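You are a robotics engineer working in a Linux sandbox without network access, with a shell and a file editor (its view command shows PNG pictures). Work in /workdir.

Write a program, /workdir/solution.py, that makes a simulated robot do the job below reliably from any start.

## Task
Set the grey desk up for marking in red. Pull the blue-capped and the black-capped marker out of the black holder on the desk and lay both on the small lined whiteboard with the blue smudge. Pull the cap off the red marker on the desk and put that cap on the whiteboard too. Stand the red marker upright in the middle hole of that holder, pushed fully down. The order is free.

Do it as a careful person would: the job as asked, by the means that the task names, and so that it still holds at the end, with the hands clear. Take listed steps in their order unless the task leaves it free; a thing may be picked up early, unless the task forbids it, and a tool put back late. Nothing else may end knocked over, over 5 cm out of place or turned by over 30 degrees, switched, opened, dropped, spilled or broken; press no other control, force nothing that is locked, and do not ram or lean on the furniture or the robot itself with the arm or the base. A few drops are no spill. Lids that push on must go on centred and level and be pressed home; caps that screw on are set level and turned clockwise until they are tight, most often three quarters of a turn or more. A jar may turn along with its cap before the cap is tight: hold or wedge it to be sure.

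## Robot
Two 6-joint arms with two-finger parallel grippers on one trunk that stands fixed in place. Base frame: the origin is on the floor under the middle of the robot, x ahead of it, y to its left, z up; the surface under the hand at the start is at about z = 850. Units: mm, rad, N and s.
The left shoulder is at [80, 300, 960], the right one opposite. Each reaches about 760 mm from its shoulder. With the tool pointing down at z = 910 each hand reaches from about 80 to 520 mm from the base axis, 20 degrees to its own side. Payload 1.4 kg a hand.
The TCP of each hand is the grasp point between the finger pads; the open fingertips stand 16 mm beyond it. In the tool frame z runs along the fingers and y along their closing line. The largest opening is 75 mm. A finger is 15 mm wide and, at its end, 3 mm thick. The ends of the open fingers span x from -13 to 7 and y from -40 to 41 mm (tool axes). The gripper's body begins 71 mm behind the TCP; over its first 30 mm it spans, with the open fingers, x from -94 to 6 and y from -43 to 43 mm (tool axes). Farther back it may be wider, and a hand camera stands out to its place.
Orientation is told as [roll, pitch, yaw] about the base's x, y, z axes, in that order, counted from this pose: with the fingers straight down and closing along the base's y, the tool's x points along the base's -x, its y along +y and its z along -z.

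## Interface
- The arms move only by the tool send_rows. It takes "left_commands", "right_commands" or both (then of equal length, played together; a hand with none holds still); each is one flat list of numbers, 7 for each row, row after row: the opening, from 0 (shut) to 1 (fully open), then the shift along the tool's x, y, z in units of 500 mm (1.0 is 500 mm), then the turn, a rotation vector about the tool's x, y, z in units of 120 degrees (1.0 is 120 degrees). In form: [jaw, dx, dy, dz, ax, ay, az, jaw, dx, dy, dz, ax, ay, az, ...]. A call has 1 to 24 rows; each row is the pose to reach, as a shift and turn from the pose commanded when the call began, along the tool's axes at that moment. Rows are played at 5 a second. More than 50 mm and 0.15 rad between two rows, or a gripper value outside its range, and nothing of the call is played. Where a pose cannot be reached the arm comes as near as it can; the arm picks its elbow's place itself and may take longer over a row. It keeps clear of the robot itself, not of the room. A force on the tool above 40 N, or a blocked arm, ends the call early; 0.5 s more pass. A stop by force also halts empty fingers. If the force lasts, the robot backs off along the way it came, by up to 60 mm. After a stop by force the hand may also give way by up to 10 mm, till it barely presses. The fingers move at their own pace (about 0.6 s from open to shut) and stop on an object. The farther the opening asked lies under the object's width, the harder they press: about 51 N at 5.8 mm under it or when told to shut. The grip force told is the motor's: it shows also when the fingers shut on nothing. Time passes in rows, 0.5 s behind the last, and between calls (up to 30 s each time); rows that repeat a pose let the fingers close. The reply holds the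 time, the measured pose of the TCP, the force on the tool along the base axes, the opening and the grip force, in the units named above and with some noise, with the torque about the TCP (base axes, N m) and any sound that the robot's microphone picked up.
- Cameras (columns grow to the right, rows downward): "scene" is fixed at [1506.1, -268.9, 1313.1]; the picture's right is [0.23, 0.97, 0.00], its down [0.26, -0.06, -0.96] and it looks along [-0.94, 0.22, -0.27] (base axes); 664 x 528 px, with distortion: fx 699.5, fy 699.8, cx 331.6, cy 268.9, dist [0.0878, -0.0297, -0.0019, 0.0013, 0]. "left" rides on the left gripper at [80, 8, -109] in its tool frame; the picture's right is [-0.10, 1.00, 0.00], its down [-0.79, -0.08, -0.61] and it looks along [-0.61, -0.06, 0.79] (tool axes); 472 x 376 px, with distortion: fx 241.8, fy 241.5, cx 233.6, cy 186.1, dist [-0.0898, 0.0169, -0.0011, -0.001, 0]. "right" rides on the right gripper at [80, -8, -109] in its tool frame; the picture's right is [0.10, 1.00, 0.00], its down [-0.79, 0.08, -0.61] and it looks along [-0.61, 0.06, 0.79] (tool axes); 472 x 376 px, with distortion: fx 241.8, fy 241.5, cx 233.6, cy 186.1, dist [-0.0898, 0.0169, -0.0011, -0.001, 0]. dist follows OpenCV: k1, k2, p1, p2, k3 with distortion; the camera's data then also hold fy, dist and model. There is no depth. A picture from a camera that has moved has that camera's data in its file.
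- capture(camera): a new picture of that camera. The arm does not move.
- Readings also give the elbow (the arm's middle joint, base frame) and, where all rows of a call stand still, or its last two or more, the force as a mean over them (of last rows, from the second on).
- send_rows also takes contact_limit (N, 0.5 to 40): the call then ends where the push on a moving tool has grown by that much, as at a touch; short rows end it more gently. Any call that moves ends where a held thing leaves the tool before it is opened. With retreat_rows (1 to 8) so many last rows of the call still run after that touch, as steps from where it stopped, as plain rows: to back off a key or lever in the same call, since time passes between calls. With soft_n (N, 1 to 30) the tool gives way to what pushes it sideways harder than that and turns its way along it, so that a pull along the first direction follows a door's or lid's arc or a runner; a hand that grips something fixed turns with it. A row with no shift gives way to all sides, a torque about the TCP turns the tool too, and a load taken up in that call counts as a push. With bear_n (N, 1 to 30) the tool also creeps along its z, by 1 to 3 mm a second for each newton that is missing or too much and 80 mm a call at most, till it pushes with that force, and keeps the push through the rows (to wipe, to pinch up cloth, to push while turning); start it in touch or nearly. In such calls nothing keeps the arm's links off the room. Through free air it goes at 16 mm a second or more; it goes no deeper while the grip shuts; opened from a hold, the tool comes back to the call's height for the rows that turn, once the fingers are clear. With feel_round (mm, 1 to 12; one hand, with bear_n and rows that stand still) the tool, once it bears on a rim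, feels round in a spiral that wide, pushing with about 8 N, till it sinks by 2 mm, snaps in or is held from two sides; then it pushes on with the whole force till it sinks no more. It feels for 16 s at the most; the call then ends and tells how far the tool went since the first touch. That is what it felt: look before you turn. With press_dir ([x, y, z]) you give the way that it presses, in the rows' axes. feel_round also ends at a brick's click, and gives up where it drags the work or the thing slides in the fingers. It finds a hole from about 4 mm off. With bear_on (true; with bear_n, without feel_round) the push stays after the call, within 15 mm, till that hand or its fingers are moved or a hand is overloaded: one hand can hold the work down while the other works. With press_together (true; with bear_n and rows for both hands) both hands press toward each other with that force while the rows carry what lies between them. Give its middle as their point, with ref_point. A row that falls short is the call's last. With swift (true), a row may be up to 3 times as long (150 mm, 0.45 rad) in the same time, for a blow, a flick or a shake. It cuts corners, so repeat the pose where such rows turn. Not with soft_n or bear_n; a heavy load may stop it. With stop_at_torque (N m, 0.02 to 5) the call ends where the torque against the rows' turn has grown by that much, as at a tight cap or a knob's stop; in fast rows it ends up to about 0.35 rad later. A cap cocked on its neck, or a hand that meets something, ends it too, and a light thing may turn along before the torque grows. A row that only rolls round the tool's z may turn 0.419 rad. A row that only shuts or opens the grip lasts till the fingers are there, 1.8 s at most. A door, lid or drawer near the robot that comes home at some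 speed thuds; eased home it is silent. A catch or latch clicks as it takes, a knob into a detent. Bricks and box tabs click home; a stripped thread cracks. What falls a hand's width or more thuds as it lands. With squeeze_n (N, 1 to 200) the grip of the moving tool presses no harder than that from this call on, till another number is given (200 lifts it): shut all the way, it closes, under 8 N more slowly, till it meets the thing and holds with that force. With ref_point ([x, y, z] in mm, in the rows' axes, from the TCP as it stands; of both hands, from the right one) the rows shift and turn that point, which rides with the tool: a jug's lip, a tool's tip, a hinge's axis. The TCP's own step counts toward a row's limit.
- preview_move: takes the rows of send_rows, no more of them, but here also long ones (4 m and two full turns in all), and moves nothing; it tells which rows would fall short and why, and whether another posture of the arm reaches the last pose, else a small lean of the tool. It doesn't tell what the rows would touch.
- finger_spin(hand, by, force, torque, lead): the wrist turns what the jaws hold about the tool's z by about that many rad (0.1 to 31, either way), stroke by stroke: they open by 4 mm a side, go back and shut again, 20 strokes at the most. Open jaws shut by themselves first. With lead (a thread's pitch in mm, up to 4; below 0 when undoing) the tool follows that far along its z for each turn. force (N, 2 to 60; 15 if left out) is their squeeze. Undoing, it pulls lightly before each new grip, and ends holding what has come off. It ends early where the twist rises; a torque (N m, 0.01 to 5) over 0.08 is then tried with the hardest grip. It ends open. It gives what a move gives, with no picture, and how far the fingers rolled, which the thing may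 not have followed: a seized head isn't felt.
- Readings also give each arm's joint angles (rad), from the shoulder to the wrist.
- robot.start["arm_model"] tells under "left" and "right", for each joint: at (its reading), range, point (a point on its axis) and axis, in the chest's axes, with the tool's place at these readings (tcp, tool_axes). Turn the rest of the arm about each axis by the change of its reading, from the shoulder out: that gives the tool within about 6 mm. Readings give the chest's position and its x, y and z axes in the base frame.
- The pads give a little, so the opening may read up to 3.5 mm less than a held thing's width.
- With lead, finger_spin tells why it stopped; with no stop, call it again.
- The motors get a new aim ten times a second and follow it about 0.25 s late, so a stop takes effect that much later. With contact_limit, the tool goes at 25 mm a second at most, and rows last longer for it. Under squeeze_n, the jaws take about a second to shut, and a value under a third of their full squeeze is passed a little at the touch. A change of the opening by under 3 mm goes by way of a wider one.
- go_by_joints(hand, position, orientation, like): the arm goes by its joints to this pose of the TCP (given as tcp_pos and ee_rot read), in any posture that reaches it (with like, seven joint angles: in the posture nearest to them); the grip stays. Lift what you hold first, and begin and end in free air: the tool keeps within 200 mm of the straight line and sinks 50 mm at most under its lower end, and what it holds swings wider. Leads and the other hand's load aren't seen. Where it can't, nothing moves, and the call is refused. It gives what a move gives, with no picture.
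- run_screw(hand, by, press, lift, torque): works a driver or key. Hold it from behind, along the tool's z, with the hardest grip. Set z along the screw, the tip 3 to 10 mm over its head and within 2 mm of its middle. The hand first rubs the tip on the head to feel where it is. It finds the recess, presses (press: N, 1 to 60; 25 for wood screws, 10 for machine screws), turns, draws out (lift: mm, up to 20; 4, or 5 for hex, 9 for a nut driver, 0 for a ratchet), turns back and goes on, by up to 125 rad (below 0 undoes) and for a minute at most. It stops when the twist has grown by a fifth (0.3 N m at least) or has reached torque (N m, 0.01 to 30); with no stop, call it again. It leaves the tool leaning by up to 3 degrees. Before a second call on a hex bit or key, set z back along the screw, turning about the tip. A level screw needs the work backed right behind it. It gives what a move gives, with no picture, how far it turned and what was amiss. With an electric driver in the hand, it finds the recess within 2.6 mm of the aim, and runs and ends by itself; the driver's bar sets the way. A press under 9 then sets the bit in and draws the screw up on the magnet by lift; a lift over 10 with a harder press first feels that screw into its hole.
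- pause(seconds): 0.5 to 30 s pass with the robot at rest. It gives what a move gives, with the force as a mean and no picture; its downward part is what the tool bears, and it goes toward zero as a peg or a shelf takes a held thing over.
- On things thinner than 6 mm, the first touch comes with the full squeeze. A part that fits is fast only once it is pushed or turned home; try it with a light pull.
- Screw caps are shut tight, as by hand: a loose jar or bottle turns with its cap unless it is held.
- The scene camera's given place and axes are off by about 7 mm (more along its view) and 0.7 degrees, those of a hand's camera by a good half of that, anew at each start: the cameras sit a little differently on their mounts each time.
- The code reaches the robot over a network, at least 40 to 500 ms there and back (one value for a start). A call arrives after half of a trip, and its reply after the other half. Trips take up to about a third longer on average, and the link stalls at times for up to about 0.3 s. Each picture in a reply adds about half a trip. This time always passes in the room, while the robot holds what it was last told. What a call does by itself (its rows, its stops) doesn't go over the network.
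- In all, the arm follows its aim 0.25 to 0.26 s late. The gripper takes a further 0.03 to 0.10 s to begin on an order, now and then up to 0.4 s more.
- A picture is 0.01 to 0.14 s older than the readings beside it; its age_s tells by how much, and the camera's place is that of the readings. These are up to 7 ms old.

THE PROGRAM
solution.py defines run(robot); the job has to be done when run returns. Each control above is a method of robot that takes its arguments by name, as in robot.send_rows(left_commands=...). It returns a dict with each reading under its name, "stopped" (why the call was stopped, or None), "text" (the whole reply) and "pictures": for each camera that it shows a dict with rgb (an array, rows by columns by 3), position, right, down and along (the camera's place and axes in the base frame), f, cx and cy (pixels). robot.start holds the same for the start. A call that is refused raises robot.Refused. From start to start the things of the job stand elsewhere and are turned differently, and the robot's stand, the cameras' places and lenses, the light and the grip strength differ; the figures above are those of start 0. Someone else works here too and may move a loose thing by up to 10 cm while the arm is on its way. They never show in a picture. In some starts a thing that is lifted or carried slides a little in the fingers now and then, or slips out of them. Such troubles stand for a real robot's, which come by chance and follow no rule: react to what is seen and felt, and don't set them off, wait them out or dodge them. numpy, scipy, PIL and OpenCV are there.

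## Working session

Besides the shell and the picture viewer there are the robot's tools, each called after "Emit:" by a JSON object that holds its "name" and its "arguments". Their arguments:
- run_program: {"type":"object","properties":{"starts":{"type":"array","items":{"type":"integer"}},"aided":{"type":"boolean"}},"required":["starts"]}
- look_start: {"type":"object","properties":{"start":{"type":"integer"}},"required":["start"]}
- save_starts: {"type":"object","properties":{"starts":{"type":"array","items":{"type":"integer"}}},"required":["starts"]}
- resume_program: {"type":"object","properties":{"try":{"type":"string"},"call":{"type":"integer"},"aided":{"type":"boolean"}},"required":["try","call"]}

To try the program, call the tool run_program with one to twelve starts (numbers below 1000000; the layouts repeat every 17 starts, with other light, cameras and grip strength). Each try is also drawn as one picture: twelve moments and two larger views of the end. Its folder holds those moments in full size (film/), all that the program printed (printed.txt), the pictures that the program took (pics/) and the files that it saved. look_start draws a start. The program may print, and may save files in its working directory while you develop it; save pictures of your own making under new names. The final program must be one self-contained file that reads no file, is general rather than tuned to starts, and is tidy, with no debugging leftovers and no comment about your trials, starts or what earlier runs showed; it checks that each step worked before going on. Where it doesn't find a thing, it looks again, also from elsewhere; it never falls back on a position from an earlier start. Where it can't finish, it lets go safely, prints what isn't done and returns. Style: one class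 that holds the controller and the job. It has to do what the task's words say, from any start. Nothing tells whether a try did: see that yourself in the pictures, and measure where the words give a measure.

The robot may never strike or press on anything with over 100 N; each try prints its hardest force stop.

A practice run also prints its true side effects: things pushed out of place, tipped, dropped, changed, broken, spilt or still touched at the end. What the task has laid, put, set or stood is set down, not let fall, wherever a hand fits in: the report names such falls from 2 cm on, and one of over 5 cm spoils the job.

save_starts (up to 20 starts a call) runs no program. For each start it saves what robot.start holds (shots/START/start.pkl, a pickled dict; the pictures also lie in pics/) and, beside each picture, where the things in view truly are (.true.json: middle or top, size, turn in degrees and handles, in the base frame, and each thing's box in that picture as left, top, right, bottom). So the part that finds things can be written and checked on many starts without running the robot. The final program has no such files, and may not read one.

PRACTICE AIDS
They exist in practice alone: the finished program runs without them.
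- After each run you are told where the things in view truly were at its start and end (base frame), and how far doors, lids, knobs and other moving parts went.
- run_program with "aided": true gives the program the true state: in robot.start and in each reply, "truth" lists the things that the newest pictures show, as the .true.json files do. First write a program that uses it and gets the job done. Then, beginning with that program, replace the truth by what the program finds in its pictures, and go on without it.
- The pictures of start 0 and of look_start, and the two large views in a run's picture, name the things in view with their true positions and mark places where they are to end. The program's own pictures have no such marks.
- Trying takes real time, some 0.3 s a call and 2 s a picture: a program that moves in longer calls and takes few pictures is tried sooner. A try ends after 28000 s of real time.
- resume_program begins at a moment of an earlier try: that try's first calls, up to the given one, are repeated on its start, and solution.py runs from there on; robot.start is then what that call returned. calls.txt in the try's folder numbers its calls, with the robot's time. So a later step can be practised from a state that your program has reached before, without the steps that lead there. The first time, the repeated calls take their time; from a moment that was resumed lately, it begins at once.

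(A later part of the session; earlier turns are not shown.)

Emit:
{"name": "run_program", "arguments": {"starts": [4], "aided": true}}

```text
start 4: the program ran to its end; ended at 192 s after 141 calls; force stops 0; side effects: none; picture: runs/011_start4/film.png
truly, at the start (base frame, mm): blue marker middle [600.0, -43.0, 948.0], turned -90.0 degrees; lap whiteboard middle [466.0, 182.0, 852.0], turned 0.0 degrees; black marker middle [600.0, -120.0, 948.0], turned -50.0 degrees; red marker middle [519.0, -134.0, 856.0], turned 0.0 degrees; lap whiteboard top [466.0, 182.0, 855.0], turned 0.0 degrees; desk marker holder second hole top [600.0, -81.0, 882.0], turned -90.0 degrees; marker cap middle [519.0, -78.0, 857.0], turned 0.0 degrees; marker cap middle [600.0, -120.0, 1004.0], turned -50.0 degrees; desk marker holder middle [600.0, -70.0, 881.0], turned -90.0 degrees; marker cap middle [600.0, -43.0, 1004.0], turned -90.0 degrees; board eraser middle [710.0, 65.0, 865.0], turned -6.0 degrees; board cleaner spray middle [720.0, 505.0, 962.0], turned 60.0 degrees; pendant reset key middle [752.0, -534.0, 897.0], slid to -0.0 (shut 0.0, open 2.0)
truly, at the end (base frame, mm): blue marker middle [415.0, 186.0, 861.0], turned -129.0 degrees; lap whiteboard middle [466.0, 182.0, 852.0], turned 0.0 degrees; black marker middle [488.0, 217.0, 861.0], turned -131.0 degrees; red marker middle [602.0, -79.0, 948.0], turned -110.0 degrees; lap whiteboard top [466.0, 182.0, 855.0], turned 0.0 degrees; desk marker holder second hole top [600.0, -81.0, 882.0], turned -90.0 degrees; marker cap middle [532.0, 182.0, 862.0], turned -131.0 degrees; marker cap middle [459.0, 150.0, 862.0], turned -129.0 degrees; marker cap middle [388.0, 134.0, 862.0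], turned 60.0 degrees; desk marker holder middle [600.0, -70.0, 881.0], turned -90.0 degrees; board cleaner spray middle [720.0, 505.0, 962.0], turned 60.0 degrees; board eraser middle [710.0, 65.0, 865.0], turned -6.0 degrees; pendant reset key middle [752.0, -534.0, 897.0], slid to -0.0 (shut 0.0, open 2.0); used paper cup middle [825.0, 510.0, 906.0], turned -90.0 degrees; teach pendant middle [799.0, -513.0, 881.0], turned -89.0 degrees
truly, parts that move: pendant reset key slides from 0 (shut) to 2 (open) mm: -0 at the start, -0 to -0 on the way, -0 at the end; laptop space bar slides from 0 (shut) to 2 (open) mm: -0 at the start, -0 to -0 on the way, -0 at the end; board cleaner spray trigger turns from 0 (shut) to 20 (open) degrees: -0 at the start, -0 to -0 on the way, -0 at the end
0 [0.89] [600.69 -82.39 911.99] 0.40
[118] holder 0.93 [0.82] [602.93 -83.69 913.21] 0.67
[118] sight 2 1.00 0.69 tail [-0.42 -0.38 14.76] axis [0.01 0.   1.  ] c66 [-0.09 -0.37 80.76]
        T red marker [600.0, -81.0, 989.0] yaw -110.0 tilt 0
[119] steer right [599.72 -83.62 992.34] err [-0.02  0.52  0.06] 0.02
        T red marker [601.0, -80.0, 985.0] yaw -110.0 tilt 0
[120] steer right [599.72 -83.62 988.34] err [ 0.58  0.52 -0.24] 0.00
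[121] steer right [599.72 -83.62 985.34] err [ 0.58 -0.18  1.46] 0.02
        T red marker [600.0, -81.0, 972.0] yaw -110.0 tilt 0
[122] steer right [599.72 -83.62 974.34] err [-0.22  0.22  0.76] 0.00
[122] entered [-0.24  0.26 -6.24]
        T red marker [600.0, -80.0, 957.0] yaw -110.0 tilt 1
[123] steer right [599.72 -83.62 961.34] err [-0.72  1.02 -0.84] 0.00
        T red marker [599.0, -80.0, 953.0] yaw -110.0 tilt 0
[124] steer right [599.  -82.6 956.5] err [-0.4  0.3 -0.2] 0.00
        T red marker [599.0, -80.0, 948.0] yaw -109.0 tilt 1
[125] steer right [599.  -82.6 952.5] err [-0.8  0.6 -1.1] 0.02
[126] steer right [599.  -82.6 948.5] err [ 0.8 -1.1  2.4] 0.01
        T red marker [601.0, -79.0, 948.0] yaw -110.0 tilt 1
[127] steer right [599.  -82.6 944.5] err [1.3 0.9 6.1] 0.00
[130] holder 1.00 [0.73] [601.34 -82.26 912.19] 0.49
[131] holder 0.92 [0.73] [603.44 -83.49 913.44] 0.88
[131] sight 2 1.00 0.50 tail [  2.01   2.13 -30.27] axis [-0.01 -0.01  1.  ] c66 [ 1.03  1.77 35.72]
[133] steer right [ 544.07 -103.55  960.34] err [ 0.03  0.15 -0.24] 0.00
[133] ===== check the desk
[134] travel right [ 440. -300.  980.] err [0.6 0.  1.9] route 30 16.44 35.72
[135] holder 1.00 [0.76] [601.61 -82.3  912.29] 0.51
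[136] holder 1.00 [0.75] [601.55 -82.29 911.97] 0.50
[137] holder 0.91 [0.76] [603.8  -83.58 913.32] 0.88
[137] sight 2 1.00 0.75 tail [  1.07   2.5  -30.5 ] axis [ 0.01 -0.01  1.  ] c66 [ 1.82  2.01 35.5 ]
[138] board 0.96 0.88 [468.43 182.04 858.17] 0.18
[139] travel left [ 393.1   193.39 1029.56] err [-1.9  -3.79  2.54] route 0 143.15 90.21
[140] board 0.88 0.95 [471.8  187.73 855.42] 1.14
[140] lying black 0.96 0.86 [498.37 224.38 857.8 ] [ 0.79 -0.61  0.01]
[140] lying blue 0.99 0.77 [422.8  189.69 859.  ] [ 0.78 -0.63  0.01]
[140] lying cap 1.00 0.80 [395.82 136.56 858.4 ] [ 0.87 -0.49  0.  ]
[140] ===== take the left hand away
[141] travel left [440. 300. 980.] err [1.9 2.9 1.6] route 0 97.49 250.72
[141] ===== take the right hand away
The desk is set up.
calls 142 pictures 53 real s 386 cpu 23
```

```bash
cd /workdir/runs/011_start4; ls; cat printed.txt | cut -c1-170 | sed -n 1,215p
```

```text
calls.txt
film
film.png
log.pkl
pics
printed.txt
solution.py
        T blue marker [600.0, -43.0, 948.0] yaw -90.0 tilt 0
        T lap whiteboard [466.0, 182.0, 852.0] yaw 0.0 tilt 0
        T black marker [600.0, -120.0, 948.0] yaw -50.0 tilt 0
        T red marker [519.0, -134.0, 856.0] yaw 0.0 tilt 89
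        T desk marker holder [600.0, -70.0, 881.0] yaw -90.0 tilt 0
[0] mount left [  80.61    9.97 -111.66] 0.90
[0] mount right [  82.23   -1.35 -110.03] 0.93
[0] ===== find the markers
[1] holder 1.00 [0.61 0.49] [590.68 -69.22 907.4 ] 0.52
[2] holder 1.00 [0.61] [590.54 -69.2  911.93] 0.54
[2] standing blue [0. 0. 1.]
[3] holder 1.00 [0.61] [590.53 -69.19 911.92] 0.55
[4] holder 1.00 [0.61] [590.57 -69.2  912.03] 0.53
[4] standing black [0.91 0.53]
[4] ===== lay blue on the whiteboard
[5] board 0.96 0.87 [457.76 195.68 858.1 ] 0.23
[6] holder 1.00 [0.61] [590.54 -69.21 912.02] 0.52
[7] holder 1.00 [0.61] [590.64 -69.2  912.04] 0.55
[7] standing blue [0. 1.]
[8] travel right [ 440. -300.  980.] err [-0.9  1.9  1.9] route 29 12.26 140.02
[10] travel left [ 501.43   24.63 1042.15] err [-0.53 -0.53 -2.15] route 61 13.10 79.60
[11] close_in blue 0.99 0.81 [600.44 -42.17 959.11] [ 0.01 -0.01  1.  ] skew [-0.23  0.53 -0.1 ]
[12] steer left [558.46 -15.84 979.31] err [-0.36  1.74  1.49] 0.00
[13] close_in blue 1.00 0.68 [598.42 -46.08 957.11] [0.01 0.   1.  ] skew [-0.64 -0.42  1.73]
[14] steer left [594.33 -43.42 972.58] err [ 1.17 -0.58  0.32] 0.00
[15] close_in blue 0.99 0.54 [598.42 -46.4  957.34] [0. 0. 1.] skew [-0.72 -0.28  1.95]
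[16] steer left [594.25 -43.72 972.79] err [-0.55 -0.08 -0.79] 0.02
        T blue marker [599.0, -43.0, 999.0] yaw -90.0 tilt 0
[18] steer left [ 593.7  -43.8 1026.8] err [-0.3  0.3 -3.7] 0.00
        T blue marker [546.0, -15.0, 1005.0] yaw -93.0 tilt 0
[19] steer left [ 541.71  -13.45 1028.05] err [-0.51 -1.15  1.05] 0.00
[20] holder 1.00 [0.75] [590.43 -69.15 911.94] 0.55
[21] board 0.96 0.91 [466.52 179.84 858.35] 0.22
[22] grip blue 0.78 0.60 [11.81  0.26  7.89] [-1.   0.  -0.1] was [14.94  0.    6.31] [-1.   -0.   -0.09]
        T blue marker [418.0, 198.0, 899.0] yaw -130.0 tilt 89
[23] travel left [430.88 186.41 903.2 ] err [1.72 0.49 3.7 ] route 61 31.80 39.76
[24] board 0.96 0.86 [466.9  179.73 858.47] 0.21
[25] grip blue 0.92 0.64 [11.8   0.1   8.51] [-0.99  0.   -0.11] was [11.81  0.    7.89] [-1.   0.  -0.1]
        T blue marker [417.0, 185.0, 871.0] yaw -130.0 tilt 91
[26] steer left [430.88 170.57 882.59] err [-0.18  0.23 -3.69] 0.00
        T blue marker [416.0, 185.0, 867.0] yaw -130.0 tilt 91
[27] steer left [430.7 170.8 874.9] err [-0.8 -0.5 -0.2] 0.02
[28] steer left [430.7 170.8 870.9] err [-0.4  0.5  2.6] 0.02
[29] steer left [430.7 170.8 866.9] err [-0.3 -0.8  6.7] 0.00
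        T blue marker [415.0, 185.0, 861.0] yaw -129.0 tilt 89
[31] steer left [430.82 165.85 909.36] err [-0.82  1.15 -0.36] 0.00
[31] ===== lay black on the whiteboard
[32] board 0.96 0.88 [466.42 179.43 858.44] 0.22
[33] holder 1.00 [0.76] [598.64 -84.9  911.93] 0.53
[34] holder 1.00 [0.76] [598.85 -84.91 912.09] 0.56
[34] standing black [0.91 0.53 0.53]
[36] travel left [ 516.73  -58.79 1042.15] err [-0.23  0.89  2.95] route 51 31.97 63.10
[37] close_in black 0.99 0.65 [ 600.36 -121.09  960.39] [ 0.01 -0.01  1.  ] skew [-0.12  0.09  0.01]
[38] steer left [561.36 -90.44 980.28] err [-0.16 -1.26  2.02] 0.00
[39] close_in black 1.00 0.71 [ 602.28 -119.12  957.39] [ 0.01 -0.01  1.  ] skew [-1.62 -0.82 -1.15]
[40] steer left [ 598.45 -116.13  972.86] err [-1.45 -0.37  0.44] 0.00
[41] close_in black 0.98 0.70 [ 600.76 -120.86  957.74] [-0.   -0.02  1.  ] skew [-2.05 -0.22  0.97]
[42] steer left [ 596.77 -118.02  973.21] err [1.63 2.12 0.99] 0.00
[43] steer left [ 596.77 -118.02  973.21] err [-0.87 -2.98 -0.21] 0.01
[44] steer left [ 596.77 -118.02  973.21] err [ 1.33  1.32 -1.21] 0.01
        T black marker [602.0, -118.0, 948.0] yaw -53.0 tilt 0
        T black marker [601.0, -118.0, 996.0] yaw -53.0 tilt 1
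[46] steer left [ 597.6 -116.5 1025.4] err [-0.4 -0.7 -6.5] 0.00
        T black marker [554.0, -81.0, 1004.0] yaw -53.0 tilt 0
[47] steer left [ 549.33  -81.43 1024.27] err [-0.53  0.43  1.83] 0.00
[48] holder 1.00 [0.89] [598.31 -84.63 911.82] 0.38
[49] board 0.96 0.91 [468.17 181.81 858.52] 0.22
[50] grip black 0.83 0.27 [17.47 -0.18  9.63] [-0.91 -0.01  0.4 ] was [14.94  0.    6.31] [-1.   -0.   -0.09]
        T black marker [484.0, 195.0, 894.0] yaw 40.0 tilt 89
[51] travel left [493.63 185.39 901.05] err [ 2.27 -2.49  2.15] route 61 28.02 33.59
[52] board 0.93 0.76 [468.84 181.66 858.72] 0.21
[53] grip black 0.85 0.63 [ 8.78 -0.1   7.69] [-0.99  0.   -0.11] was [14.94  0.    6.31] [-1.   -0.   -0.09]
        T black marker [476.0, 202.0, 869.0] yaw 59.0 tilt 91
[54] steer left [489.4  188.54 881.64] err [-0.7   1.06 -3.64] 0.01
[55] steer left [488.7 189.6 874. ] err [0.3 0.  2.2] 0.02
[56] steer left [488.7 189.6 870. ] err [ 0.3 -0.1  5.9] 0.00
        T black marker [487.0, 216.0, 861.0] yaw -130.0 tilt 89
[58] steer left [484.26 177.83 910.75] err [-1.06 -0.03  0.15] 0.00
[58] ===== pull the cap off red
[59] holder 1.00 [0.9] [600.87 -82.4  912.18] 0.39
[60] holder 1.00 [0.9] [600.91 -82.41 912.02] 0.41
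[60] standing red [0. 0. 0.]
[61] travel left [440. 300. 980.] err [ 0.1 -0.2  2.7] route 6 35.41 95.19
[62] travel right [ 440.39 -122.78 1019.49] err [ 3.11 -2.32 -3.09] route 0 97.63 139.40
[63] lying red 0.98 0.75 [ 527.92 -136.4   852.72] [-0.06  1.   -0.  ]
[63] holder 0.94 [0.82] [597.12 -85.65 901.8 ] 0.84
[65] travel right [ 519.62 -125.92  906.84] err [-1.22  1.32  3.46] route 0 33.47 33.49
[66] close_in red 1.00 0.74 [ 521.82 -130.86  855.87] [-0.05  1.   -0.01] skew [-0.19 -0.03 -0.01]
[67] steer right [ 518.39 -123.57  877.49] err [ 0.61 -0.23 -1.89] 0.00
[68] close_in red 1.00 0.61 [ 523.3  -129.42  855.75] [-0.05  1.    0.01] skew [-1.43  1.42  0.02]
[69] steer right [ 520.79 -122.8   872.58] err [-0.59 -2.3   0.22] 0.03
[70] steer right [ 520.79 -122.8   872.58] err [ 0.41  1.2  -2.78] 0.00
[71] steer right [ 520.79 -122.8   872.58] err [-0.29 -1.1   1.32] 0.00
[73] steer right [ 520.4 -123.6  870.7] err [1.4 1.8 3.6] 0.00
[74] steer right [ 520.4 -123.6  866.7] err [1.3 1.6 3.5] 0.00
[75] steer right [ 520.4 -123.6  862.7] err [2.  2.9 5.7] 0.00
        T red marker [513.0, -132.0, 887.0] yaw 0.0 tilt 90
[77] steer right [ 517.63 -118.46  901.93] err [-1.53  1.06 -3.23] 0.01
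[78] grip red 0.97 0.71 [ 8.23 -0.11 10.82] [-1.   -0.   -0.07] was [ 4.97  0.   10.52] [-0.99 -0.   -0.1 ]
        T red marker [436.0, 0.0, 1047.0] yaw -62.0 tilt 2
[80] travel right [ 446.38   -9.54 1048.98] err [-0.58 -0.36  2.62] route 36 26.82 43.05
[81] grip red 0.97 0.70 [ 8.15  0.12 10.89] [-1.   -0.   -0.07] was [ 8.23 -0.   10.82] [-1.   -0.   -0.07]
[82] travel left [ 404.26   95.31 1070.1 ] err [ 2.44  1.89 -3.3 ] route 0 98.14 67.76
[83] close_in red 1.00 0.79 [ 443.23   -3.84 1052.87] [-0.01 -0.02  1.  ] skew [-0.4  -0.57 -0.72]
[84] steer left [ 421.48   41.43 1110.38] err [-1.88 -0.23  2.82] 0.00
[85] close_in red 0.84 0.75 [ 439.57   -4.68 1055.18] [-0.04 -0.01  1.  ] skew [0.45 0.75 1.31]
[86] steer left [ 435.17    0.02 1108.65] err [0.73 0.68 1.65] 0.00
[87] close_in red 0.84 0.48 [ 438.82   -4.47 1055.12] [-0.03 -0.02  1.  ] skew [0.59 0.46 1.64]
[88] steer left [ 434.8    -0.17 1108.66] err [ 0.1  -0.03 -0.86] 0.00
[90] pull 4 2.20
        T red marker [434.0, 0.0, 1047.0] yaw -62.0 tilt 3
[91] pull 6 2.90
[92] pull 8 4.11
   !! [93] heard: pop
        T red marker [424.0, -5.0, 998.0] yaw -62.0 tilt 8
        T marker cap [431.0, -3.0, 1179.0] yaw -62.0 tilt 13
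[93] pull 10 122.94
        T red marker [422.0, -6.0, 995.0] yaw -62.0 tilt 8
        T marker cap [395.0, 58.0, 1177.0] yaw -63.0 tilt 13
[94] steer left [ 398.78   62.91 1180.28] err [-2.78  0.99  1.62] 0.00
[94] ===== lay cap on the whiteboard
        T red marker [436.0, -298.0, 973.0] yaw -129.0 tilt 28
[95] travel right [ 440. -300.  980.] err [-2.   0.6  1.3] route 0 51.20 103.63
[96] board 0.96 0.92 [468.25 181.69 858.4 ] 0.21
[97] grip cap 0.98 0.48 [1.26 0.19 6.86] [-1.   -0.   -0.07] was [1.99 0.   6.17] [-1.   -0.   -0.09]
        T marker cap [392.0, 137.0, 894.0] yaw 14.0 tilt 89
[98] travel left [394.85 135.37 903.25] err [-0.25 -0.77 -1.05] route 51 31.74 139.66
[99] board 0.96 0.90 [468.48 181.64 858.47] 0.20
[100] grip cap 0.98 0.53 [0.3  0.01 8.77] [-1.    0.   -0.03] was [1.26 0.   6.86] [-1.   -0.   -0.07]
[101] steer left [394.14 136.08 884.25] err [-0.74 -0.58 -2.95] 0.01
[102] steer left [393.4 135.5 877.3] err [ 0.9 -0.1  1.5] 0.02
[103] steer left [393.4 135.5 873.3] err [ 0.8 -0.4  1.4] 0.00
[104] steer left [393.4 135.5 869.3] err [ 1.3 -0.6  2.7] 0.00
[105] steer left [393.4 135.5 865.3] err [ 1.5 -0.6  6.4] 0.00
[107] steer left [395.2  134.3  907.49] err [-0.4  -0.1   1.41] 0.02
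[107] ===== stand red in the middle hole
[108] grip red 0.97 0.65 [ 7.78  0.16 12.1 ] [-0.99 -0.   -0.1 ] was [ 8.15  0.   10.89] [-1.   -0.   -0.07]
[109] holder 1.00 [0.9] [600.75 -82.39 911.94] 0.40
[110] travel left [440. 300. 980.] err [-1.7  1.2  1.9] route 0 37.15 143.43
        T red marker [591.0, -84.0, 1028.0] yaw -110.0 tilt 2
[111] travel right [ 590.39  -86.71 1032.  ] err [ 0.81 -1.99 -1.3 ] route 4 50.87 35.99
        T red marker [592.0, -83.0, 1030.0] yaw -109.0 tilt 2
[113] travel left [ 544.77   15.26 1016.77] err [ 2.43  0.94 -3.87] route 6 98.49 29.64
[114] holder 1.00 [0.9] [600.88 -82.41 912.07] 0.39
[115] holder 0.97 [0.83] [603.49 -83.47 913.44] 0.86
[115] sight 2 0.98 0.64 tail [-8.07  0.36 51.84] axis [-0.01 -0.04  1.  ] c66 [ -8.43  -2.37 117.78]
        T red marker [600.0, -81.0, 993.0] yaw -110.0 tilt 0
[116] steer right [599.81 -83.45 998.15] err [-0.51 -0.55 -2.05] 0.01
[117] holder 1.00 [0.89] [600.69 -82.39 911.99] 0.40
[118] holder 0.93 [0.82] [602.93 -83.69 913.21] 0.67
[118] sight 2 1.00 0.69 tail [-0.42 -0.38 14.76] axis [0.01 0.   1.  ] c66 [-0.09 -0.37 80.76]
        T red marker [600.0, -81.0, 989.0] yaw -110.0 tilt 0
[119] steer right [599.72 -83.62 992.34] err [-0.02  0.52  0.06] 0.02
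        T red marker [601.0, -80.0, 985.0] yaw -110.0 tilt 0
[120] steer right [599.72 -83.62 988.34] err [ 0.58  0.52 -0.24] 0.00
[121] steer right [599.72 -83.62 985.34] err [ 0.58 -0.18  1.46] 0.02
        T red marker [600.0, -81.0, 972.0] yaw -110.0 tilt 0
[122] steer right [599.72 -83.62 974.34] err [-0.22  0.22  0.76] 0.00
[122] entered [-0.24  0.26 -6.24]
        T red marker [600.0, -80.0, 957.0] yaw -110.0 tilt 1
[123] steer right [599.72 -83.62 961.34] err [-0.72  1.02 -0.84] 0.00
        T red marker [599.0, -80.0, 953.0] yaw -110.0 tilt 0
[124] steer right [599.  -82.6 956.5] err [-0.4  0.3 -0.2] 0.00
        T red marker [599.0, -80.0, 948.0] yaw -109.0 tilt 1
[125] steer right [599.  -82.6 952.5] err [-0.8  0.6 -1.1] 0.02
[126] steer right [599.  -82.6 948.5] err [ 0.8 -1.1  2.4] 0.01
        T red marker [601.0, -79.0, 948.0] yaw -110.0 tilt 1
[127] steer right [599.  -82.6 944.5] err [1.3 0.9 6.1] 0.00
[130] holder 1.00 [0.73] [601.34 -82.26 912.19] 0.49
[131] holder 0.92 [0.73] [603.44 -83.49 913.44] 0.88
[131] sight 2 1.00 0.50 tail [  2.01   2.13 -30.27] axis [-0.01 -0.01  1.  ] c66 [ 1.03  1.77 35.72]
[133] steer right [ 544.07 -103.55  960.34] err [ 0.03  0.15 -0.24] 0.00
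[133] ===== check the desk
[134] travel right [ 440. -300.  980.] err [0.6 0.  1.9] route 30 16.44 35.72
[135] holder 1.00 [0.76] [601.61 -82.3  912.29] 0.51
[136] holder 1.00 [0.75] [601.55 -82.29 911.97] 0.50
[137] holder 0.91 [0.76] [603.8  -83.58 913.32] 0.88
[137] sight 2 1.00 0.75 tail [  1.07   2.5  -30.5 ] axis [ 0.01 -0.01  1.  ] c66 [ 1.82  2.01 35.5 ]
[138] board 0.96 0.88 [468.43 182.04 858.17] 0.18
[139] travel left [ 393.1   193.39 1029.56] err [-1.9  -3.79  2.54] route 0 143.15 90.21
[140] board 0.88 0.95 [471.8  187.73 855.42] 1.14
[140] lying black 0.96 0.86 [498.37 224.38 857.8 ] [ 0.79 -0.61  0.01]
[140] lying blue 0.99 0.77 [422.8  189.69 859.  ] [ 0.78 -0.63  0.01]
[140] lying cap 1.00 0.80 [395.82 136.56 858.4 ] [ 0.87 -0.49  0.  ]
[140] ===== take the left hand away
[141] travel left [440. 300. 980.] err [1.9 2.9 1.6] route 0 97.49 250.72
[141] ===== take the right hand away
The desk is set up.
calls 142 pictures 53 real s 386 cpu 23
```

View /workdir/runs/011_start4/film.png

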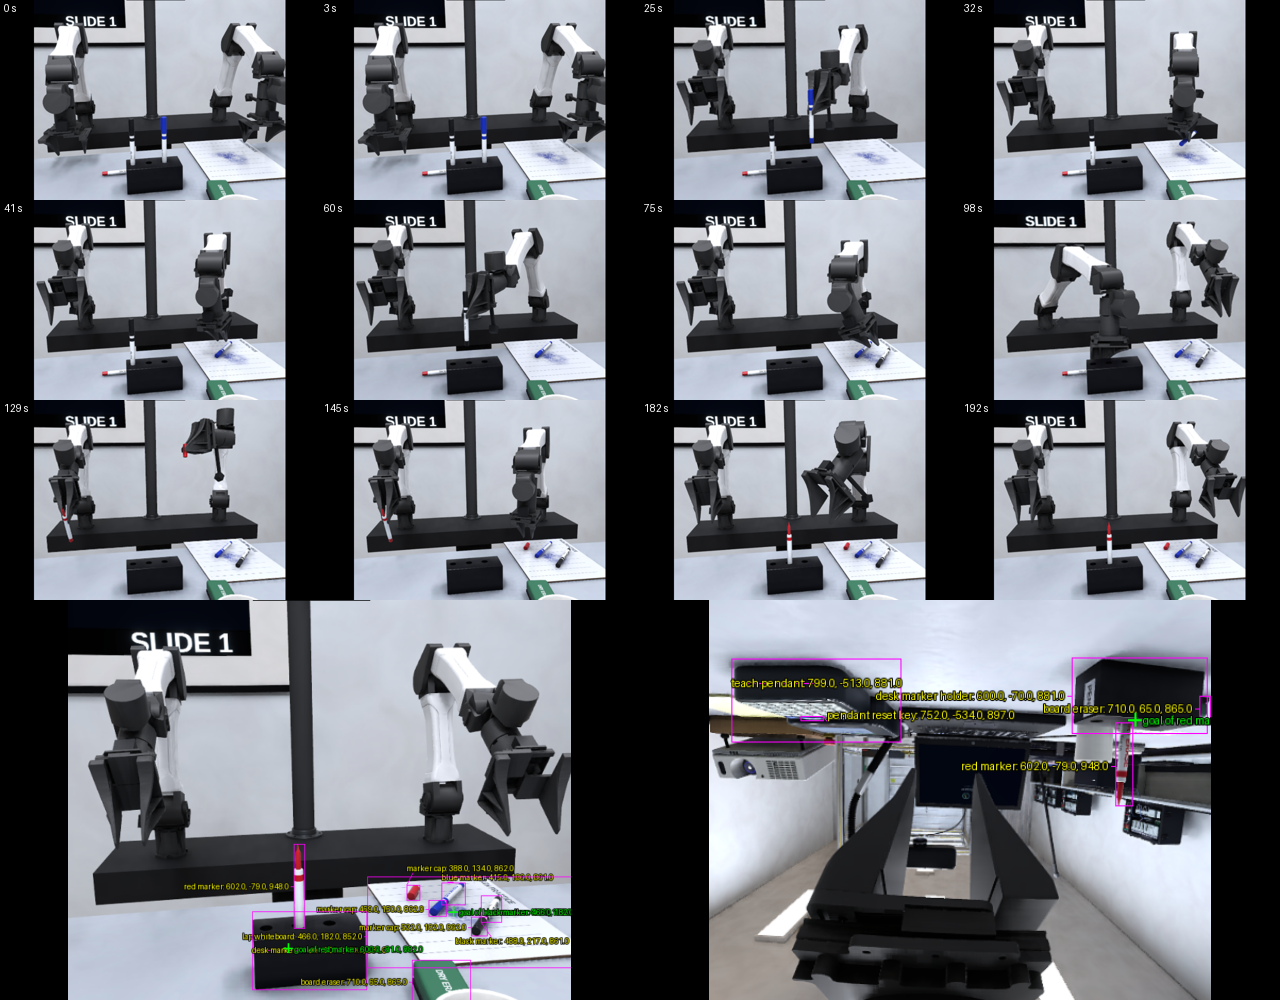

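Emit:
{"name": "run_program", "arguments": {"starts": [98,99,100,101,102,103,104,105], "aided": true}}

```text
start 98: the program ran to its end; ended at 213 s after 160 calls; force stops 0; side effects: none; picture: runs/012_start98/film.png
truly, at the start (base frame, mm): blue marker middle [550.0, 7.0, 948.0], turned -90.0 degrees; lap whiteboard middle [456.0, 301.0, 852.0], turned -172.0 degrees; black marker middle [550.0, -70.0, 948.0], turned -50.0 degrees; red marker middle [469.0, -84.0, 856.0], turned 0.0 degrees; lap whiteboard top [456.0, 301.0, 855.0], turned -172.0 degrees; desk marker holder second hole top [550.0, -31.0, 882.0], turned -90.0 degrees; marker cap middle [550.0, -70.0, 1004.0], turned -50.0 degrees; board eraser middle [660.0, 115.0, 865.0], turned -6.0 degrees; desk marker holder middle [550.0, -20.0, 881.0], turned -90.0 degrees; marker cap middle [550.0, 7.0, 1004.0], turned -90.0 degrees; pendant reset key middle [702.0, -484.0, 897.0], slid to -0.0 (shut 0.0, open 2.0); board cleaner spray middle [670.0, 555.0, 962.0], turned 60.0 degrees; teach pendant middle [749.0, -463.0, 881.0], turned -89.0 degrees
truly, at the end (base frame, mm): blue marker middle [413.0, 310.0, 861.0], turned -92.0 degrees; lap whiteboard middle [456.0, 301.0, 852.0], turned -172.0 degrees; black marker middle [429.0, 235.0, 861.0], turned -83.0 degrees; red marker middle [552.0, -30.0, 948.0], turned -102.0 degrees; lap whiteboard top [456.0, 301.0, 855.0], turned -172.0 degrees; desk marker holder second hole top [550.0, -31.0, 882.0], turned -90.0 degrees; marker cap middle [469.0, 307.0, 862.0], turned -92.0 degrees; marker cap middle [437.0, 357.0, 862.0], turned 97.0 degrees; marker cap middle [485.0, 239.0, 862.0], turned -83.0 degrees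; board eraser middle [660.0, 115.0, 865.0], turned -6.0 degrees; desk marker holder middle [550.0, -20.0, 881.0], turned -90.0 degrees; pendant reset key middle [702.0, -484.0, 897.0], slid to -0.0 (shut 0.0, open 2.0); board cleaner spray middle [670.0, 555.0, 962.0], turned 60.0 degrees; teach pendant middle [749.0, -463.0, 881.0], turned -89.0 degrees; used paper cup middle [775.0, 560.0, 906.0], turned -90.0 degrees; mug middle [805.0, 100.0, 897.0], turned 110.0 degrees
truly, parts that move: pendant reset key slides from 0 (shut) to 2 (open) mm: -0 at the start, -0 to -0 on the way, -0 at the end; board cleaner spray trigger turns from 0 (shut) to 20 (open) degrees: -0 at the start, -0 to -0 on the way, -0 at the end; pendant teach switch turns from 0 (shut) to 70 (open) degrees: 0 at the start, 0 to 0 on the way, 0 at the end; laptop space bar slides from 0 (shut) to 2 (open) mm: -0 at the start, -0 to -0 on the way, -0 at the end
marker [551.0, -33.0, 989.0] yaw -102.0 tilt 1
[137] steer right [ 528.6   -35.19 1022.23] err [ 0.7  -0.11 -0.03] 0.00
        T red marker [550.0, -32.0, 986.0] yaw -102.0 tilt 1
[138] steer right [ 528.6   -35.19 1018.23] err [-0.5   0.29  0.67] 0.00
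        T red marker [550.0, -32.0, 982.0] yaw -102.0 tilt 1
[139] steer right [ 528.6   -35.19 1015.23] err [ 0.7  -1.11  0.07] 0.02
[140] steer right [ 528.6   -35.19 1014.53] err [ 0.1  -0.11  0.07] 0.01
        T red marker [550.0, -32.0, 971.0] yaw -102.0 tilt 1
[141] steer right [ 528.6   -35.19 1004.23] err [ 0.4  -1.31  0.37] 0.00
[141] entered [ 0.54 -1.54 -6.63]
        T red marker [549.0, -31.0, 958.0] yaw -102.0 tilt 1
[142] steer right [528.6  -35.19 991.23] err [-0.6   0.49 -0.03] 0.00
        T red marker [549.0, -31.0, 954.0] yaw -102.0 tilt 1
[143] steer right [528.  -34.7 987.2] err [-0.3  1.   0.3] 0.00
        T red marker [549.0, -31.0, 951.0] yaw -101.0 tilt 1
[144] steer right [528.  -34.7 983.2] err [ 0.8 -0.7  0.6] 0.00
        T red marker [550.0, -31.0, 948.0] yaw -102.0 tilt 1
[145] steer right [528.  -34.7 979.2] err [0.9 0.1 1.9] 0.00
[146] steer right [528.  -34.7 975.2] err [1.1 0.5 5.6] 0.00
[149] holder 0.73 [0.49] [544.43 -30.89 911.07] -2.78
[150] holder 0.94 [0.67] [548.91 -36.71 922.25] 1.16
[150] sight 2 1.00 0.49 tail [  1.76   1.89 -29.99] axis [-0.01 -0.01  1.  ] c66 [ 1.07  0.95 36.  ]
        T red marker [552.0, -30.0, 948.0] yaw -102.0 tilt 0
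[152] steer right [476.89 -63.89 985.2 ] err [-0.49  0.99  0.2 ] 0.00
[152] ===== check the desk
[153] travel right [ 440. -300.  980.] err [3.7 1.6 5.4] route 0 28.98 49.69
[154] holder 0.73 [0.5] [544.7  -30.95 911.17] -2.41
[155] holder 0.73 [0.53] [546.5  -31.24 912.66] -1.40
[156] holder 0.96 [0.7] [548.73 -36.63 922.05] 1.07
[156] sight 2 1.00 0.64 tail [  1.73   1.24 -30.41] axis [0.   0.01 1.  ] c66 [ 1.87  1.64 35.59]
[157] board 0.79 0.67 [455.52 301.73 852.49] 6.73
[158] travel left [ 370.87  295.07 1032.01] err [-1.87 -0.17  0.49] route 0 145.22 96.12
[159] board 0.87 0.90 [462.37 300.38 856.41] 10.28
[159] lying black 0.94 0.81 [438.98 230.95 858.32] [0.99 0.12 0.01]
[159] lying blue 1.00 0.61 [422.08 309.27 851.7 ] [ 1.   -0.01  0.03]
[159] lying cap 1.00 0.77 [445.02 356.92 858.51] [ 0.99  0.16 -0.  ]
[159] ===== take the left hand away
[160] travel left [440. 300. 980.] err [ 1.6 -2.   0.6] route 0 97.50 229.47
[160] ===== take the right hand away
The desk is set up.
calls 161 pictures 61 real s 416 cpu 33

start 99: the program ran to its end; ended at 603 s after 300 calls; force stops 0; side effects: none; picture: runs/012_start99/film.png
truly, at the start (base frame, mm): blue marker middle [650.0, -43.0, 948.0], turned -90.0 degrees; lap whiteboard middle [543.0, 171.0, 852.0], turned -87.0 degrees; black marker middle [650.0, -120.0, 948.0], turned -50.0 degrees; red marker middle [569.0, -134.0, 856.0], turned 0.0 degrees; lap whiteboard top [543.0, 171.0, 855.0], turned -87.0 degrees; desk marker holder second hole top [650.0, -81.0, 882.0], turned -90.0 degrees; marker cap middle [569.0, -78.0, 857.0], turned 0.0 degrees; marker cap middle [650.0, -120.0, 1004.0], turned -50.0 degrees; desk marker holder middle [650.0, -70.0, 881.0], turned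 -90.0 degrees; marker cap middle [650.0, -43.0, 1004.0], turned -90.0 degrees; board eraser middle [760.0, 65.0, 865.0], turned -6.0 degrees; board cleaner spray middle [770.0, 505.0, 962.0], turned 60.0 degrees
truly, at the end (base frame, mm): blue marker middle [571.0, 216.0, 861.0], turned 166.0 degrees; lap whiteboard middle [558.0, 236.0, 852.0], turned -87.0 degrees; black marker middle [647.0, -122.0, 948.0], turned -48.0 degrees; red marker middle [647.0, -83.0, 948.0], turned -108.0 degrees; lap whiteboard top [558.0, 236.0, 855.0], turned -87.0 degrees; desk marker holder second hole top [647.0, -84.0, 882.0], turned -88.0 degrees; marker cap middle [511.0, 252.0, 862.0], turned -11.0 degrees; marker cap middle [558.0, 161.0, 862.0], turned 166.0 degrees; marker cap middle [647.0, -122.0, 1004.0], turned -48.0 degrees; desk marker holder middle [646.0, -72.0, 881.0], turned -88.0 degrees; board eraser middle [760.0, 65.0, 865.0], turned -6.0 degrees; pendant reset key middle [802.0, -534.0, 897.0], slid to -0.0 (shut 0.0, open 2.0)
truly, parts that move: pendant reset key slides from 0 (shut) to 2 (open) mm: -0 at the start, -0 to -0 on the way, -0 at the end; board cleaner spray trigger turns from 0 (shut) to 20 (open) degrees: -0 at the start, -0 to -0 on the way, -0 at the end; laptop space bar slides from 0 (shut) to 2 (open) mm: -0 at the start, -0 to -0 on the way, -0 at the end
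 far: 1
[277] steer left [ 493.39  -95.9  1054.98] err [ 0.21  0.4  -2.48] 0.00
[277] ===== lay black on the whiteboard
[278] board 1.00 0.99 [556.68 249.7  855.37] -87.12
[279] holder 0.94 [0.63] [643.09 -72.53 912.02] 1.64
   !! [280] stops so far: 1
[280] travel left [440. 300. 980.] err [ 0.6 -0.4  0.8] route 0 97.49 87.54
   !! [281] stops so far: 1
   !! [282] stops so far: 1
[282] travel right [ 505.47 -132.68 1018.58] err [ 0.53 -2.62  0.32] route 3 94.51 123.01
[283] lying black 0.84 0.35 [762.21 -27.65 858.96] [-0.48 -0.88 -0.  ]
[283] holder 0.91 [0.55] [645.77 -82.5  911.71] 2.07
[283] standing black [0.96 0.45]
   !! [284] stops so far: 1
[284] travel right [ 440. -300.  980.] err [ 1.1  0.7 -1.1] route 3 97.49 108.58
   !! [285] stops so far: 1
   !! [286] stops so far: 1
[286] travel left [ 540.01 -101.66 1042.15] err [ 2.49  2.26 -2.85] route 3 96.45 60.71
[287] close_in black 0.74 0.14 [ 605.71 -150.97  952.98] [-0.  0.  1.] skew [-0.67  0.35 -0.62]
Could not lay black on the whiteboard: black is not where it was seen.
   !! [288] stops so far: 1
[288] steer left [ 492.97  -94.58 1054.19] err [ 2.63 -0.22  2.11] 0.00
[288] ===== lay black on the whiteboard
[289] board 1.00 0.99 [556.73 249.68 855.39] -87.12
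[290] holder 0.94 [0.63] [643.23 -72.54 912.1 ] 1.62
   !! [291] stops so far: 1
[291] travel left [440. 300. 980.] err [ 3.5 -0.1  0.1] route 0 97.49 89.59
   !! [292] stops so far: 1
   !! [293] stops so far: 1
[293] travel right [ 505.47 -132.68 1018.58] err [-1.57 -2.22  2.42] route 3 95.29 122.98
[294] lying black 0.82 0.24 [787.39 -74.68 859.24] [ 0.97 -0.26  0.01]
[294] holder 0.92 [0.57] [647.05 -80.87 911.  ] 1.03
[294] standing black [0.95 0.41]
   !! [295] stops so far: 1
[295] travel right [ 440. -300.  980.] err [-1.   0.2 -1.3] route 3 97.49 110.80
   !! [296] stops so far: 1
   !! [297] stops so far: 1
[297] travel left [ 540.14 -101.68 1042.15] err [0.76 3.48 0.25] route 3 94.97 60.44
[298] close_in black 0.76 0.11 [ 662.33 -133.69  945.6 ] [-0.   -0.03  1.  ] skew [ 8.79  2.63 -0.84]
Could not lay black on the whiteboard: black is not where it was seen.
   !! [299] stops so far: 1
[299] steer left [ 491.42  -93.28 1057.64] err [ 1.88  1.38 -2.84] 0.00
[299] ===== take the left hand away
   !! [300] stops so far: 1
[300] travel left [440. 300. 980.] err [ 3.6 -0.5  3. ] route 0 97.49 92.13
[300] ===== take the right hand away
Not done: lay black on the whiteboard; check the desk.
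calls 301 pictures 108 real s 948 cpu 73

start 100: the program ran to its end; ended at 177 s after 141 calls; force stops 0; side effects: none; picture: runs/012_start100/film.png
truly, at the start (base frame, mm): blue marker middle [550.0, -43.0, 948.0], turned -90.0 degrees; lap whiteboard middle [397.0, 108.0, 852.0], turned 90.0 degrees; black marker middle [550.0, -120.0, 948.0], turned -50.0 degrees; red marker middle [469.0, -134.0, 856.0], turned 0.0 degrees; lap whiteboard top [397.0, 108.0, 855.0], turned 90.0 degrees; desk marker holder second hole top [550.0, -81.0, 882.0], turned -90.0 degrees; marker cap middle [469.0, -78.0, 857.0], turned 0.0 degrees; marker cap middle [550.0, -120.0, 1004.0], turned -50.0 degrees; desk marker holder middle [550.0, -70.0, 881.0], turned -90.0 degrees; marker cap middle [550.0, -43.0, 1004.0], turned -90.0 degrees; board cleaner spray middle [670.0, 505.0, 962.0], turned 60.0 degrees; board eraser middle [660.0, 65.0, 865.0], turned -6.0 degrees; pendant reset key middle [702.0, -534.0, 897.0], slid to -0.0 (shut 0.0, open 2.0); teach pendant middle [749.0, -513.0, 881.0], turned -89.0 degrees; used paper cup middle [775.0, 510.0, 906.0], turned -90.0 degrees
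truly, at the end (base frame, mm): blue marker middle [392.0, 143.0, 861.0], turned -132.0 degrees; lap whiteboard middle [397.0, 108.0, 852.0], turned 90.0 degrees; black marker middle [367.0, 72.0, 861.0], turned -150.0 degrees; red marker middle [552.0, -80.0, 948.0], turned -107.0 degrees; lap whiteboard top [397.0, 108.0, 855.0], turned 90.0 degrees; desk marker holder second hole top [550.0, -81.0, 882.0], turned -90.0 degrees; marker cap middle [421.0, 177.0, 861.0], turned 57.0 degrees; marker cap middle [435.0, 103.0, 861.0], turned -135.0 degrees; desk marker holder middle [550.0, -70.0, 881.0], turned -90.0 degrees; marker cap middle [396.0, 21.0, 862.0], turned -150.0 degrees; board eraser middle [660.0, 65.0, 865.0], turned -6.0 degrees; pendant reset key middle [702.0, -534.0, 897.0], slid to -0.0 (shut 0.0, open 2.0); teach pendant middle [749.0, -513.0, 881.0], turned -89.0 degrees
truly, parts that move: pendant reset key slides from 0 (shut) to 2 (open) mm: -0 at the start, -0 to -0 on the way, -0 at the end; laptop space bar slides from 0 (shut) to 2 (open) mm: -0 at the start, -0 to -0 on the way, -0 at the end; board cleaner spray trigger turns from 0 (shut) to 20 (open) degrees: -0 at the start, -0 to -0 on the way, -0 at the end
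62  -81.74 1019.93] err [ 0.18 -0.56 -1.63] 0.03
        T red marker [550.0, -80.0, 988.0] yaw -107.0 tilt 1
[118] steer right [ 531.62  -81.74 1015.93] err [0.38 0.24 2.87] 0.03
        T red marker [549.0, -81.0, 977.0] yaw -107.0 tilt 1
[119] steer right [ 531.62  -81.74 1012.93] err [ 0.08  0.14 -4.13] 0.00
        T red marker [550.0, -80.0, 984.0] yaw -107.0 tilt 1
[120] steer right [ 531.62  -81.74 1012.23] err [0.38 0.14 3.27] 0.02
[121] steer right [ 531.62  -81.74 1011.53] err [ 0.08 -0.16  2.07] 0.02
        T red marker [548.0, -81.0, 969.0] yaw -107.0 tilt 1
[122] steer right [ 531.62  -81.74 1001.93] err [-0.72  0.04 -1.83] 0.00
[122] entered [-1.09  0.04 -8.92]
        T red marker [548.0, -81.0, 955.0] yaw -107.0 tilt 1
[123] steer right [531.62 -81.74 988.93] err [-0.62  0.14 -2.23] 0.00
        T red marker [548.0, -81.0, 950.0] yaw -107.0 tilt 1
[124] steer right [531.  -81.6 982.7] err [-0.2 -0.4 -1.9] 0.00
        T red marker [549.0, -81.0, 948.0] yaw -107.0 tilt 1
[125] steer right [531.  -81.6 978.7] err [0.5 0.2 0.2] 0.02
[126] steer right [531.  -81.6 974.7] err [1.3 0.6 4. ] 0.00
[127] steer right [531.  -81.6 970.7] err [0.8 0.5 7.7] 0.00
[130] holder 1.00 [0.62] [546.4  -84.56 912.31] -0.01
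[131] holder 0.90 [0.66] [554.15 -83.85 914.65] 2.94
[131] sight 2 1.00 0.56 tail [  0.48   1.58 -29.99] axis [-0.02 -0.    1.  ] c66 [-0.55  1.31 36.01]
        T red marker [552.0, -80.0, 948.0] yaw -107.0 tilt 0
[133] steer right [ 476.27 -104.74  987.75] err [-0.57  0.04 -2.95] 0.00
[133] ===== check the desk
[134] travel right [ 440. -300.  980.] err [0.8 0.2 2.9] route 0 39.44 45.20
[135] holder 0.97 [0.64] [546.5  -84.6  912.37] -0.00
[136] holder 0.97 [0.65] [546.42 -84.6  911.95] 0.00
[137] holder 0.86 [0.7] [554.39 -83.63 914.58] 3.02
[137] sight 2 1.00 0.69 tail [ -0.13   3.28 -30.41] axis [ 0.02 -0.02  1.  ] c66 [ 1.05  1.79 35.57]
[138] board 0.98 0.80 [395.47 105.64 856.52] 89.57
[139] travel left [ 324.42  142.34 1031.68] err [-3.42  0.86 -4.08] route 0 148.64 97.88
[140] board 0.93 0.58 [422.85 111.62 855.26] 93.96
[140] lying black 0.98 0.81 [383.28  70.81 854.98] [ 0.53 -0.85  0.03]
[140] lying blue 0.99 0.63 [403.3  151.26 854.62] [ 0.77 -0.64  0.03]
[140] lying cap 1.00 0.83 [430.11 180.87 859.67] [ 0.87 -0.49  0.  ]
[140] ===== take the left hand away
[141] travel left [440. 300. 980.] err [3.7 0.1 1.7] route 0 97.50 216.84
[141] ===== take the right hand away
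The desk is set up.
calls 142 pictures 53 real s 349 cpu 22

start 101: the program ran to its end; ended at 177 s after 148 calls; force stops 0; side effects: none; picture: runs/012_start101/film.png
truly, at the start (base frame, mm): blue marker middle [600.0, 7.0, 948.0], turned -90.0 degrees; lap whiteboard middle [478.0, 258.0, 852.0], turned -103.0 degrees; black marker middle [600.0, -70.0, 948.0], turned -50.0 degrees; red marker middle [519.0, -84.0, 856.0], turned 0.0 degrees; lap whiteboard top [478.0, 258.0, 855.0], turned -103.0 degrees; desk marker holder second hole top [600.0, -31.0, 882.0], turned -90.0 degrees; marker cap middle [519.0, -28.0, 857.0], turned 0.0 degrees; marker cap middle [600.0, -70.0, 1004.0], turned -50.0 degrees; desk marker holder middle [600.0, -20.0, 881.0], turned -90.0 degrees; board eraser middle [710.0, 115.0, 865.0], turned -6.0 degrees; marker cap middle [600.0, 7.0, 1004.0], turned -90.0 degrees; pendant reset key middle [752.0, -484.0, 897.0], slid to -0.0 (shut 0.0, open 2.0); board cleaner spray middle [720.0, 555.0, 962.0], turned 60.0 degrees; teach pendant middle [799.0, -463.0, 881.0], turned -89.0 degrees
truly, at the end (base frame, mm): blue marker middle [482.0, 271.0, 861.0], turned -148.0 degrees; lap whiteboard middle [478.0, 258.0, 852.0], turned -103.0 degrees; black marker middle [451.0, 221.0, 861.0], turned -147.0 degrees; red marker middle [601.0, -30.0, 948.0], turned -143.0 degrees; lap whiteboard top [478.0, 258.0, 855.0], turned -103.0 degrees; desk marker holder second hole top [600.0, -31.0, 882.0], turned -90.0 degrees; marker cap middle [502.0, 333.0, 862.0], turned -149.0 degrees; marker cap middle [512.0, 223.0, 862.0], turned -148.0 degrees; marker cap middle [480.0, 172.0, 862.0], turned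 -146.0 degrees; desk marker holder middle [600.0, -20.0, 881.0], turned -90.0 degrees; board eraser middle [710.0, 115.0, 865.0], turned -6.0 degrees; board cleaner spray trigger middle [705.0, 528.0, 1030.0], turned to -0.0 degrees (shut 0.0, open 20.0); pendant reset key middle [752.0, -484.0, 897.0], slid to -0.0 (shut 0.0, open 2.0); board cleaner spray middle [720.0, 555.0, 962.0], turned 60.0 degrees; teach pendant middle [799.0, -463.0, 881.0], turned -89.0 degrees
truly, parts that move: pendant reset key slides from 0 (shut) to 2 (open) mm: -0 at the start, -0 to -0 on the way, -0 at the end; laptop space bar slides from 0 (shut) to 2 (open) mm: -0 at the start, -0 to -0 on the way, -0 at the end; board cleaner spray trigger turns from 0 (shut) to 20 (open) degrees: -0 at the start, -0 to -0 on the way, -0 at the end
1.43 -31.93 907.59] -0.97
[125] sight 2 0.99 0.76 tail [ 1.31 -1.   16.67] axis [0.01 0.01 1.  ] c66 [ 1.74 -0.09 82.67]
        T red marker [599.0, -30.0, 989.0] yaw -143.0 tilt 1
[126] steer right [593.19 -33.7  995.63] err [-1.09  0.4  -0.03] 0.00
        T red marker [600.0, -30.0, 985.0] yaw -143.0 tilt 1
[127] steer right [593.19 -33.7  991.63] err [-0.19  0.5  -0.13] 0.00
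        T red marker [600.0, -30.0, 981.0] yaw -143.0 tilt 1
[128] steer right [593.19 -33.7  988.63] err [ 0.11  0.6  -0.03] 0.01
        T red marker [599.0, -29.0, 971.0] yaw -143.0 tilt 1
[129] steer right [593.19 -33.7  977.63] err [ 0.11 -0.9   0.27] 0.00
[129] entered [ 0.36 -1.08 -6.7 ]
        T red marker [599.0, -29.0, 957.0] yaw -142.0 tilt 1
[130] steer right [593.19 -33.7  964.63] err [-0.79  1.1  -0.83] 0.00
        T red marker [599.0, -29.0, 953.0] yaw -142.0 tilt 1
[131] steer right [592.4 -32.6 959.8] err [ 0.2 -0.2 -0.3] 0.00
        T red marker [599.0, -30.0, 949.0] yaw -142.0 tilt 1
[132] steer right [592.4 -32.6 955.8] err [-0.3 -0.2 -0.3] 0.02
[133] steer right [592.4 -32.6 951.8] err [0.5 0.3 3.1] 0.02
[134] steer right [592.4 -32.6 947.8] err [1.  0.1 6.7] 0.00
[137] holder 1.00 [0.75] [604.41 -32.34 912.1 ] -0.31
[138] holder 0.93 [0.73] [601.29 -31.67 908.05] -1.01
[138] sight 2 1.00 0.55 tail [  6.11   2.46 -29.99] axis [-0.06 -0.    1.  ] c66 [ 2.19  2.19 35.89]
        T red marker [601.0, -30.0, 948.0] yaw -143.0 tilt 0
[140] steer right [538.95 -59.18 963.08] err [ 0.15 -0.92  0.32] 0.00
[140] ===== check the desk
[141] travel right [ 440. -300.  980.] err [-0.7  1.1  0.7] route 2 19.74 44.89
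[142] holder 1.00 [0.77] [604.56 -32.33 912.17] -0.32
[143] holder 1.00 [0.77] [604.69 -32.31 912.06] -0.31
[144] holder 0.93 [0.78] [601.48 -31.89 908.23] -1.11
[144] sight 2 1.00 0.72 tail [  0.21   3.12 -30.35] axis [ 0.01 -0.01  1.  ] c66 [ 1.12  2.36 35.64]
[145] board 1.00 0.99 [479.6  256.79 854.19] 77.26
[146] travel left [ 398.52  250.35 1037.3 ] err [-0.72  0.05  0.1 ] route 0 151.11 95.24
[147] board 0.89 0.97 [477.45 262.5  849.57] 75.92
[147] lying black 0.97 0.89 [457.48 222.27 853.64] [ 0.49 -0.87  0.01]
[147] lying blue 0.98 0.87 [490.14 276.3  855.75] [ 0.5  -0.87  0.01]
[147] lying cap 1.00 0.84 [512.62 347.19 856.28] [ 0.44 -0.9   0.01]
[147] ===== take the left hand away
[148] travel left [440. 300. 980.] err [2.7 0.  3.6] route 0 97.49 243.88
[148] ===== take the right hand away
The desk is set up.
calls 149 pictures 55 real s 373 cpu 23

start 102: the program ran to its end; ended at 460 s after 269 calls; force stops 2, the hardest at 40 N; side effects: none; picture: runs/012_start102/film.png
truly, at the start (base frame, mm): blue marker middle [600.0, -43.0, 948.0], turned -90.0 degrees; lap whiteboard middle [463.0, 185.0, 852.0], turned -92.0 degrees; black marker middle [600.0, -120.0, 948.0], turned -50.0 degrees; red marker middle [519.0, -134.0, 856.0], turned 0.0 degrees; lap whiteboard top [463.0, 185.0, 855.0], turned -92.0 degrees; desk marker holder second hole top [600.0, -81.0, 882.0], turned -90.0 degrees; marker cap middle [519.0, -78.0, 857.0], turned 0.0 degrees; marker cap middle [600.0, -120.0, 1004.0], turned -50.0 degrees; desk marker holder middle [600.0, -70.0, 881.0], turned -90.0 degrees; marker cap middle [600.0, -43.0, 1004.0], turned -90.0 degrees; board eraser middle [710.0, 65.0, 865.0], turned -6.0 degrees; board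 cleaner spray middle [720.0, 505.0, 962.0], turned 60.0 degrees
truly, at the end (base frame, mm): blue marker middle [448.0, 244.0, 861.0], turned 46.0 degrees; lap whiteboard middle [463.0, 185.0, 852.0], turned -92.0 degrees; black marker middle [445.0, 108.0, 861.0], turned 103.0 degrees; red marker middle [619.0, -78.0, 948.0], turned -97.0 degrees; lap whiteboard top [463.0, 185.0, 855.0], turned -92.0 degrees; desk marker holder second hole top [617.0, -79.0, 882.0], turned -85.0 degrees; marker cap middle [489.0, 205.0, 862.0], turned 46.0 degrees; marker cap middle [438.0, 191.0, 862.0], turned 67.0 degrees; marker cap middle [500.0, 121.0, 862.0], turned 103.0 degrees; desk marker holder middle [617.0, -68.0, 881.0], turned -85.0 degrees; board cleaner spray middle [720.0, 505.0, 962.0], turned 60.0 degrees; board eraser middle [710.0, 65.0, 865.0], turned -6.0 degrees; pendant reset key middle [752.0, -534.0, 897.0], slid to -0.0 (shut 0.0, open 2.0); used paper cup middle [825.0, 510.0, 906.0], turned -90.0 degrees; teach pendant middle [799.0, -513.0, 881.0], turned -89.0 degrees
truly, parts that move: pendant reset key slides from 0 (shut) to 2 (open) mm: -0 at the start, -0 to -0 on the way, -0 at the end; board cleaner spray trigger turns from 0 (shut) to 20 (open) degrees: -0 at the start, -0 to -0 on the way, -0 at the end; laptop space bar slides from 0 (shut) to 2 (open) mm: -0 at the start, -0 to -0 on the way, -0 at the end
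.51] 0.00
   !! [250] stops so far: 2, the hardest at 40 N
        T black marker [439.0, 122.0, 876.0] yaw -75.0 tilt 93
[250] steer left [462.5 121.1 880.8] err [-0.8 -0.3 -1.9] 0.02
   !! [251] stops so far: 2, the hardest at 40 N
        T black marker [441.0, 123.0, 873.0] yaw -75.0 tilt 93
[251] steer left [462.5 121.1 876.8] err [0.7 0.3 0.1] 0.01
   !! [252] stops so far: 2, the hardest at 40 N
[252] steer left [462.5 121.1 872.8] err [1.5 0.3 3.4] 0.00
   !! [253] stops so far: 2, the hardest at 40 N
[253] steer left [462.5 121.1 868.8] err [ 1.1 -0.9  7.4] 0.00
   !! [254] stops so far: 2, the hardest at 40 N
        T black marker [446.0, 108.0, 861.0] yaw 103.0 tilt 89
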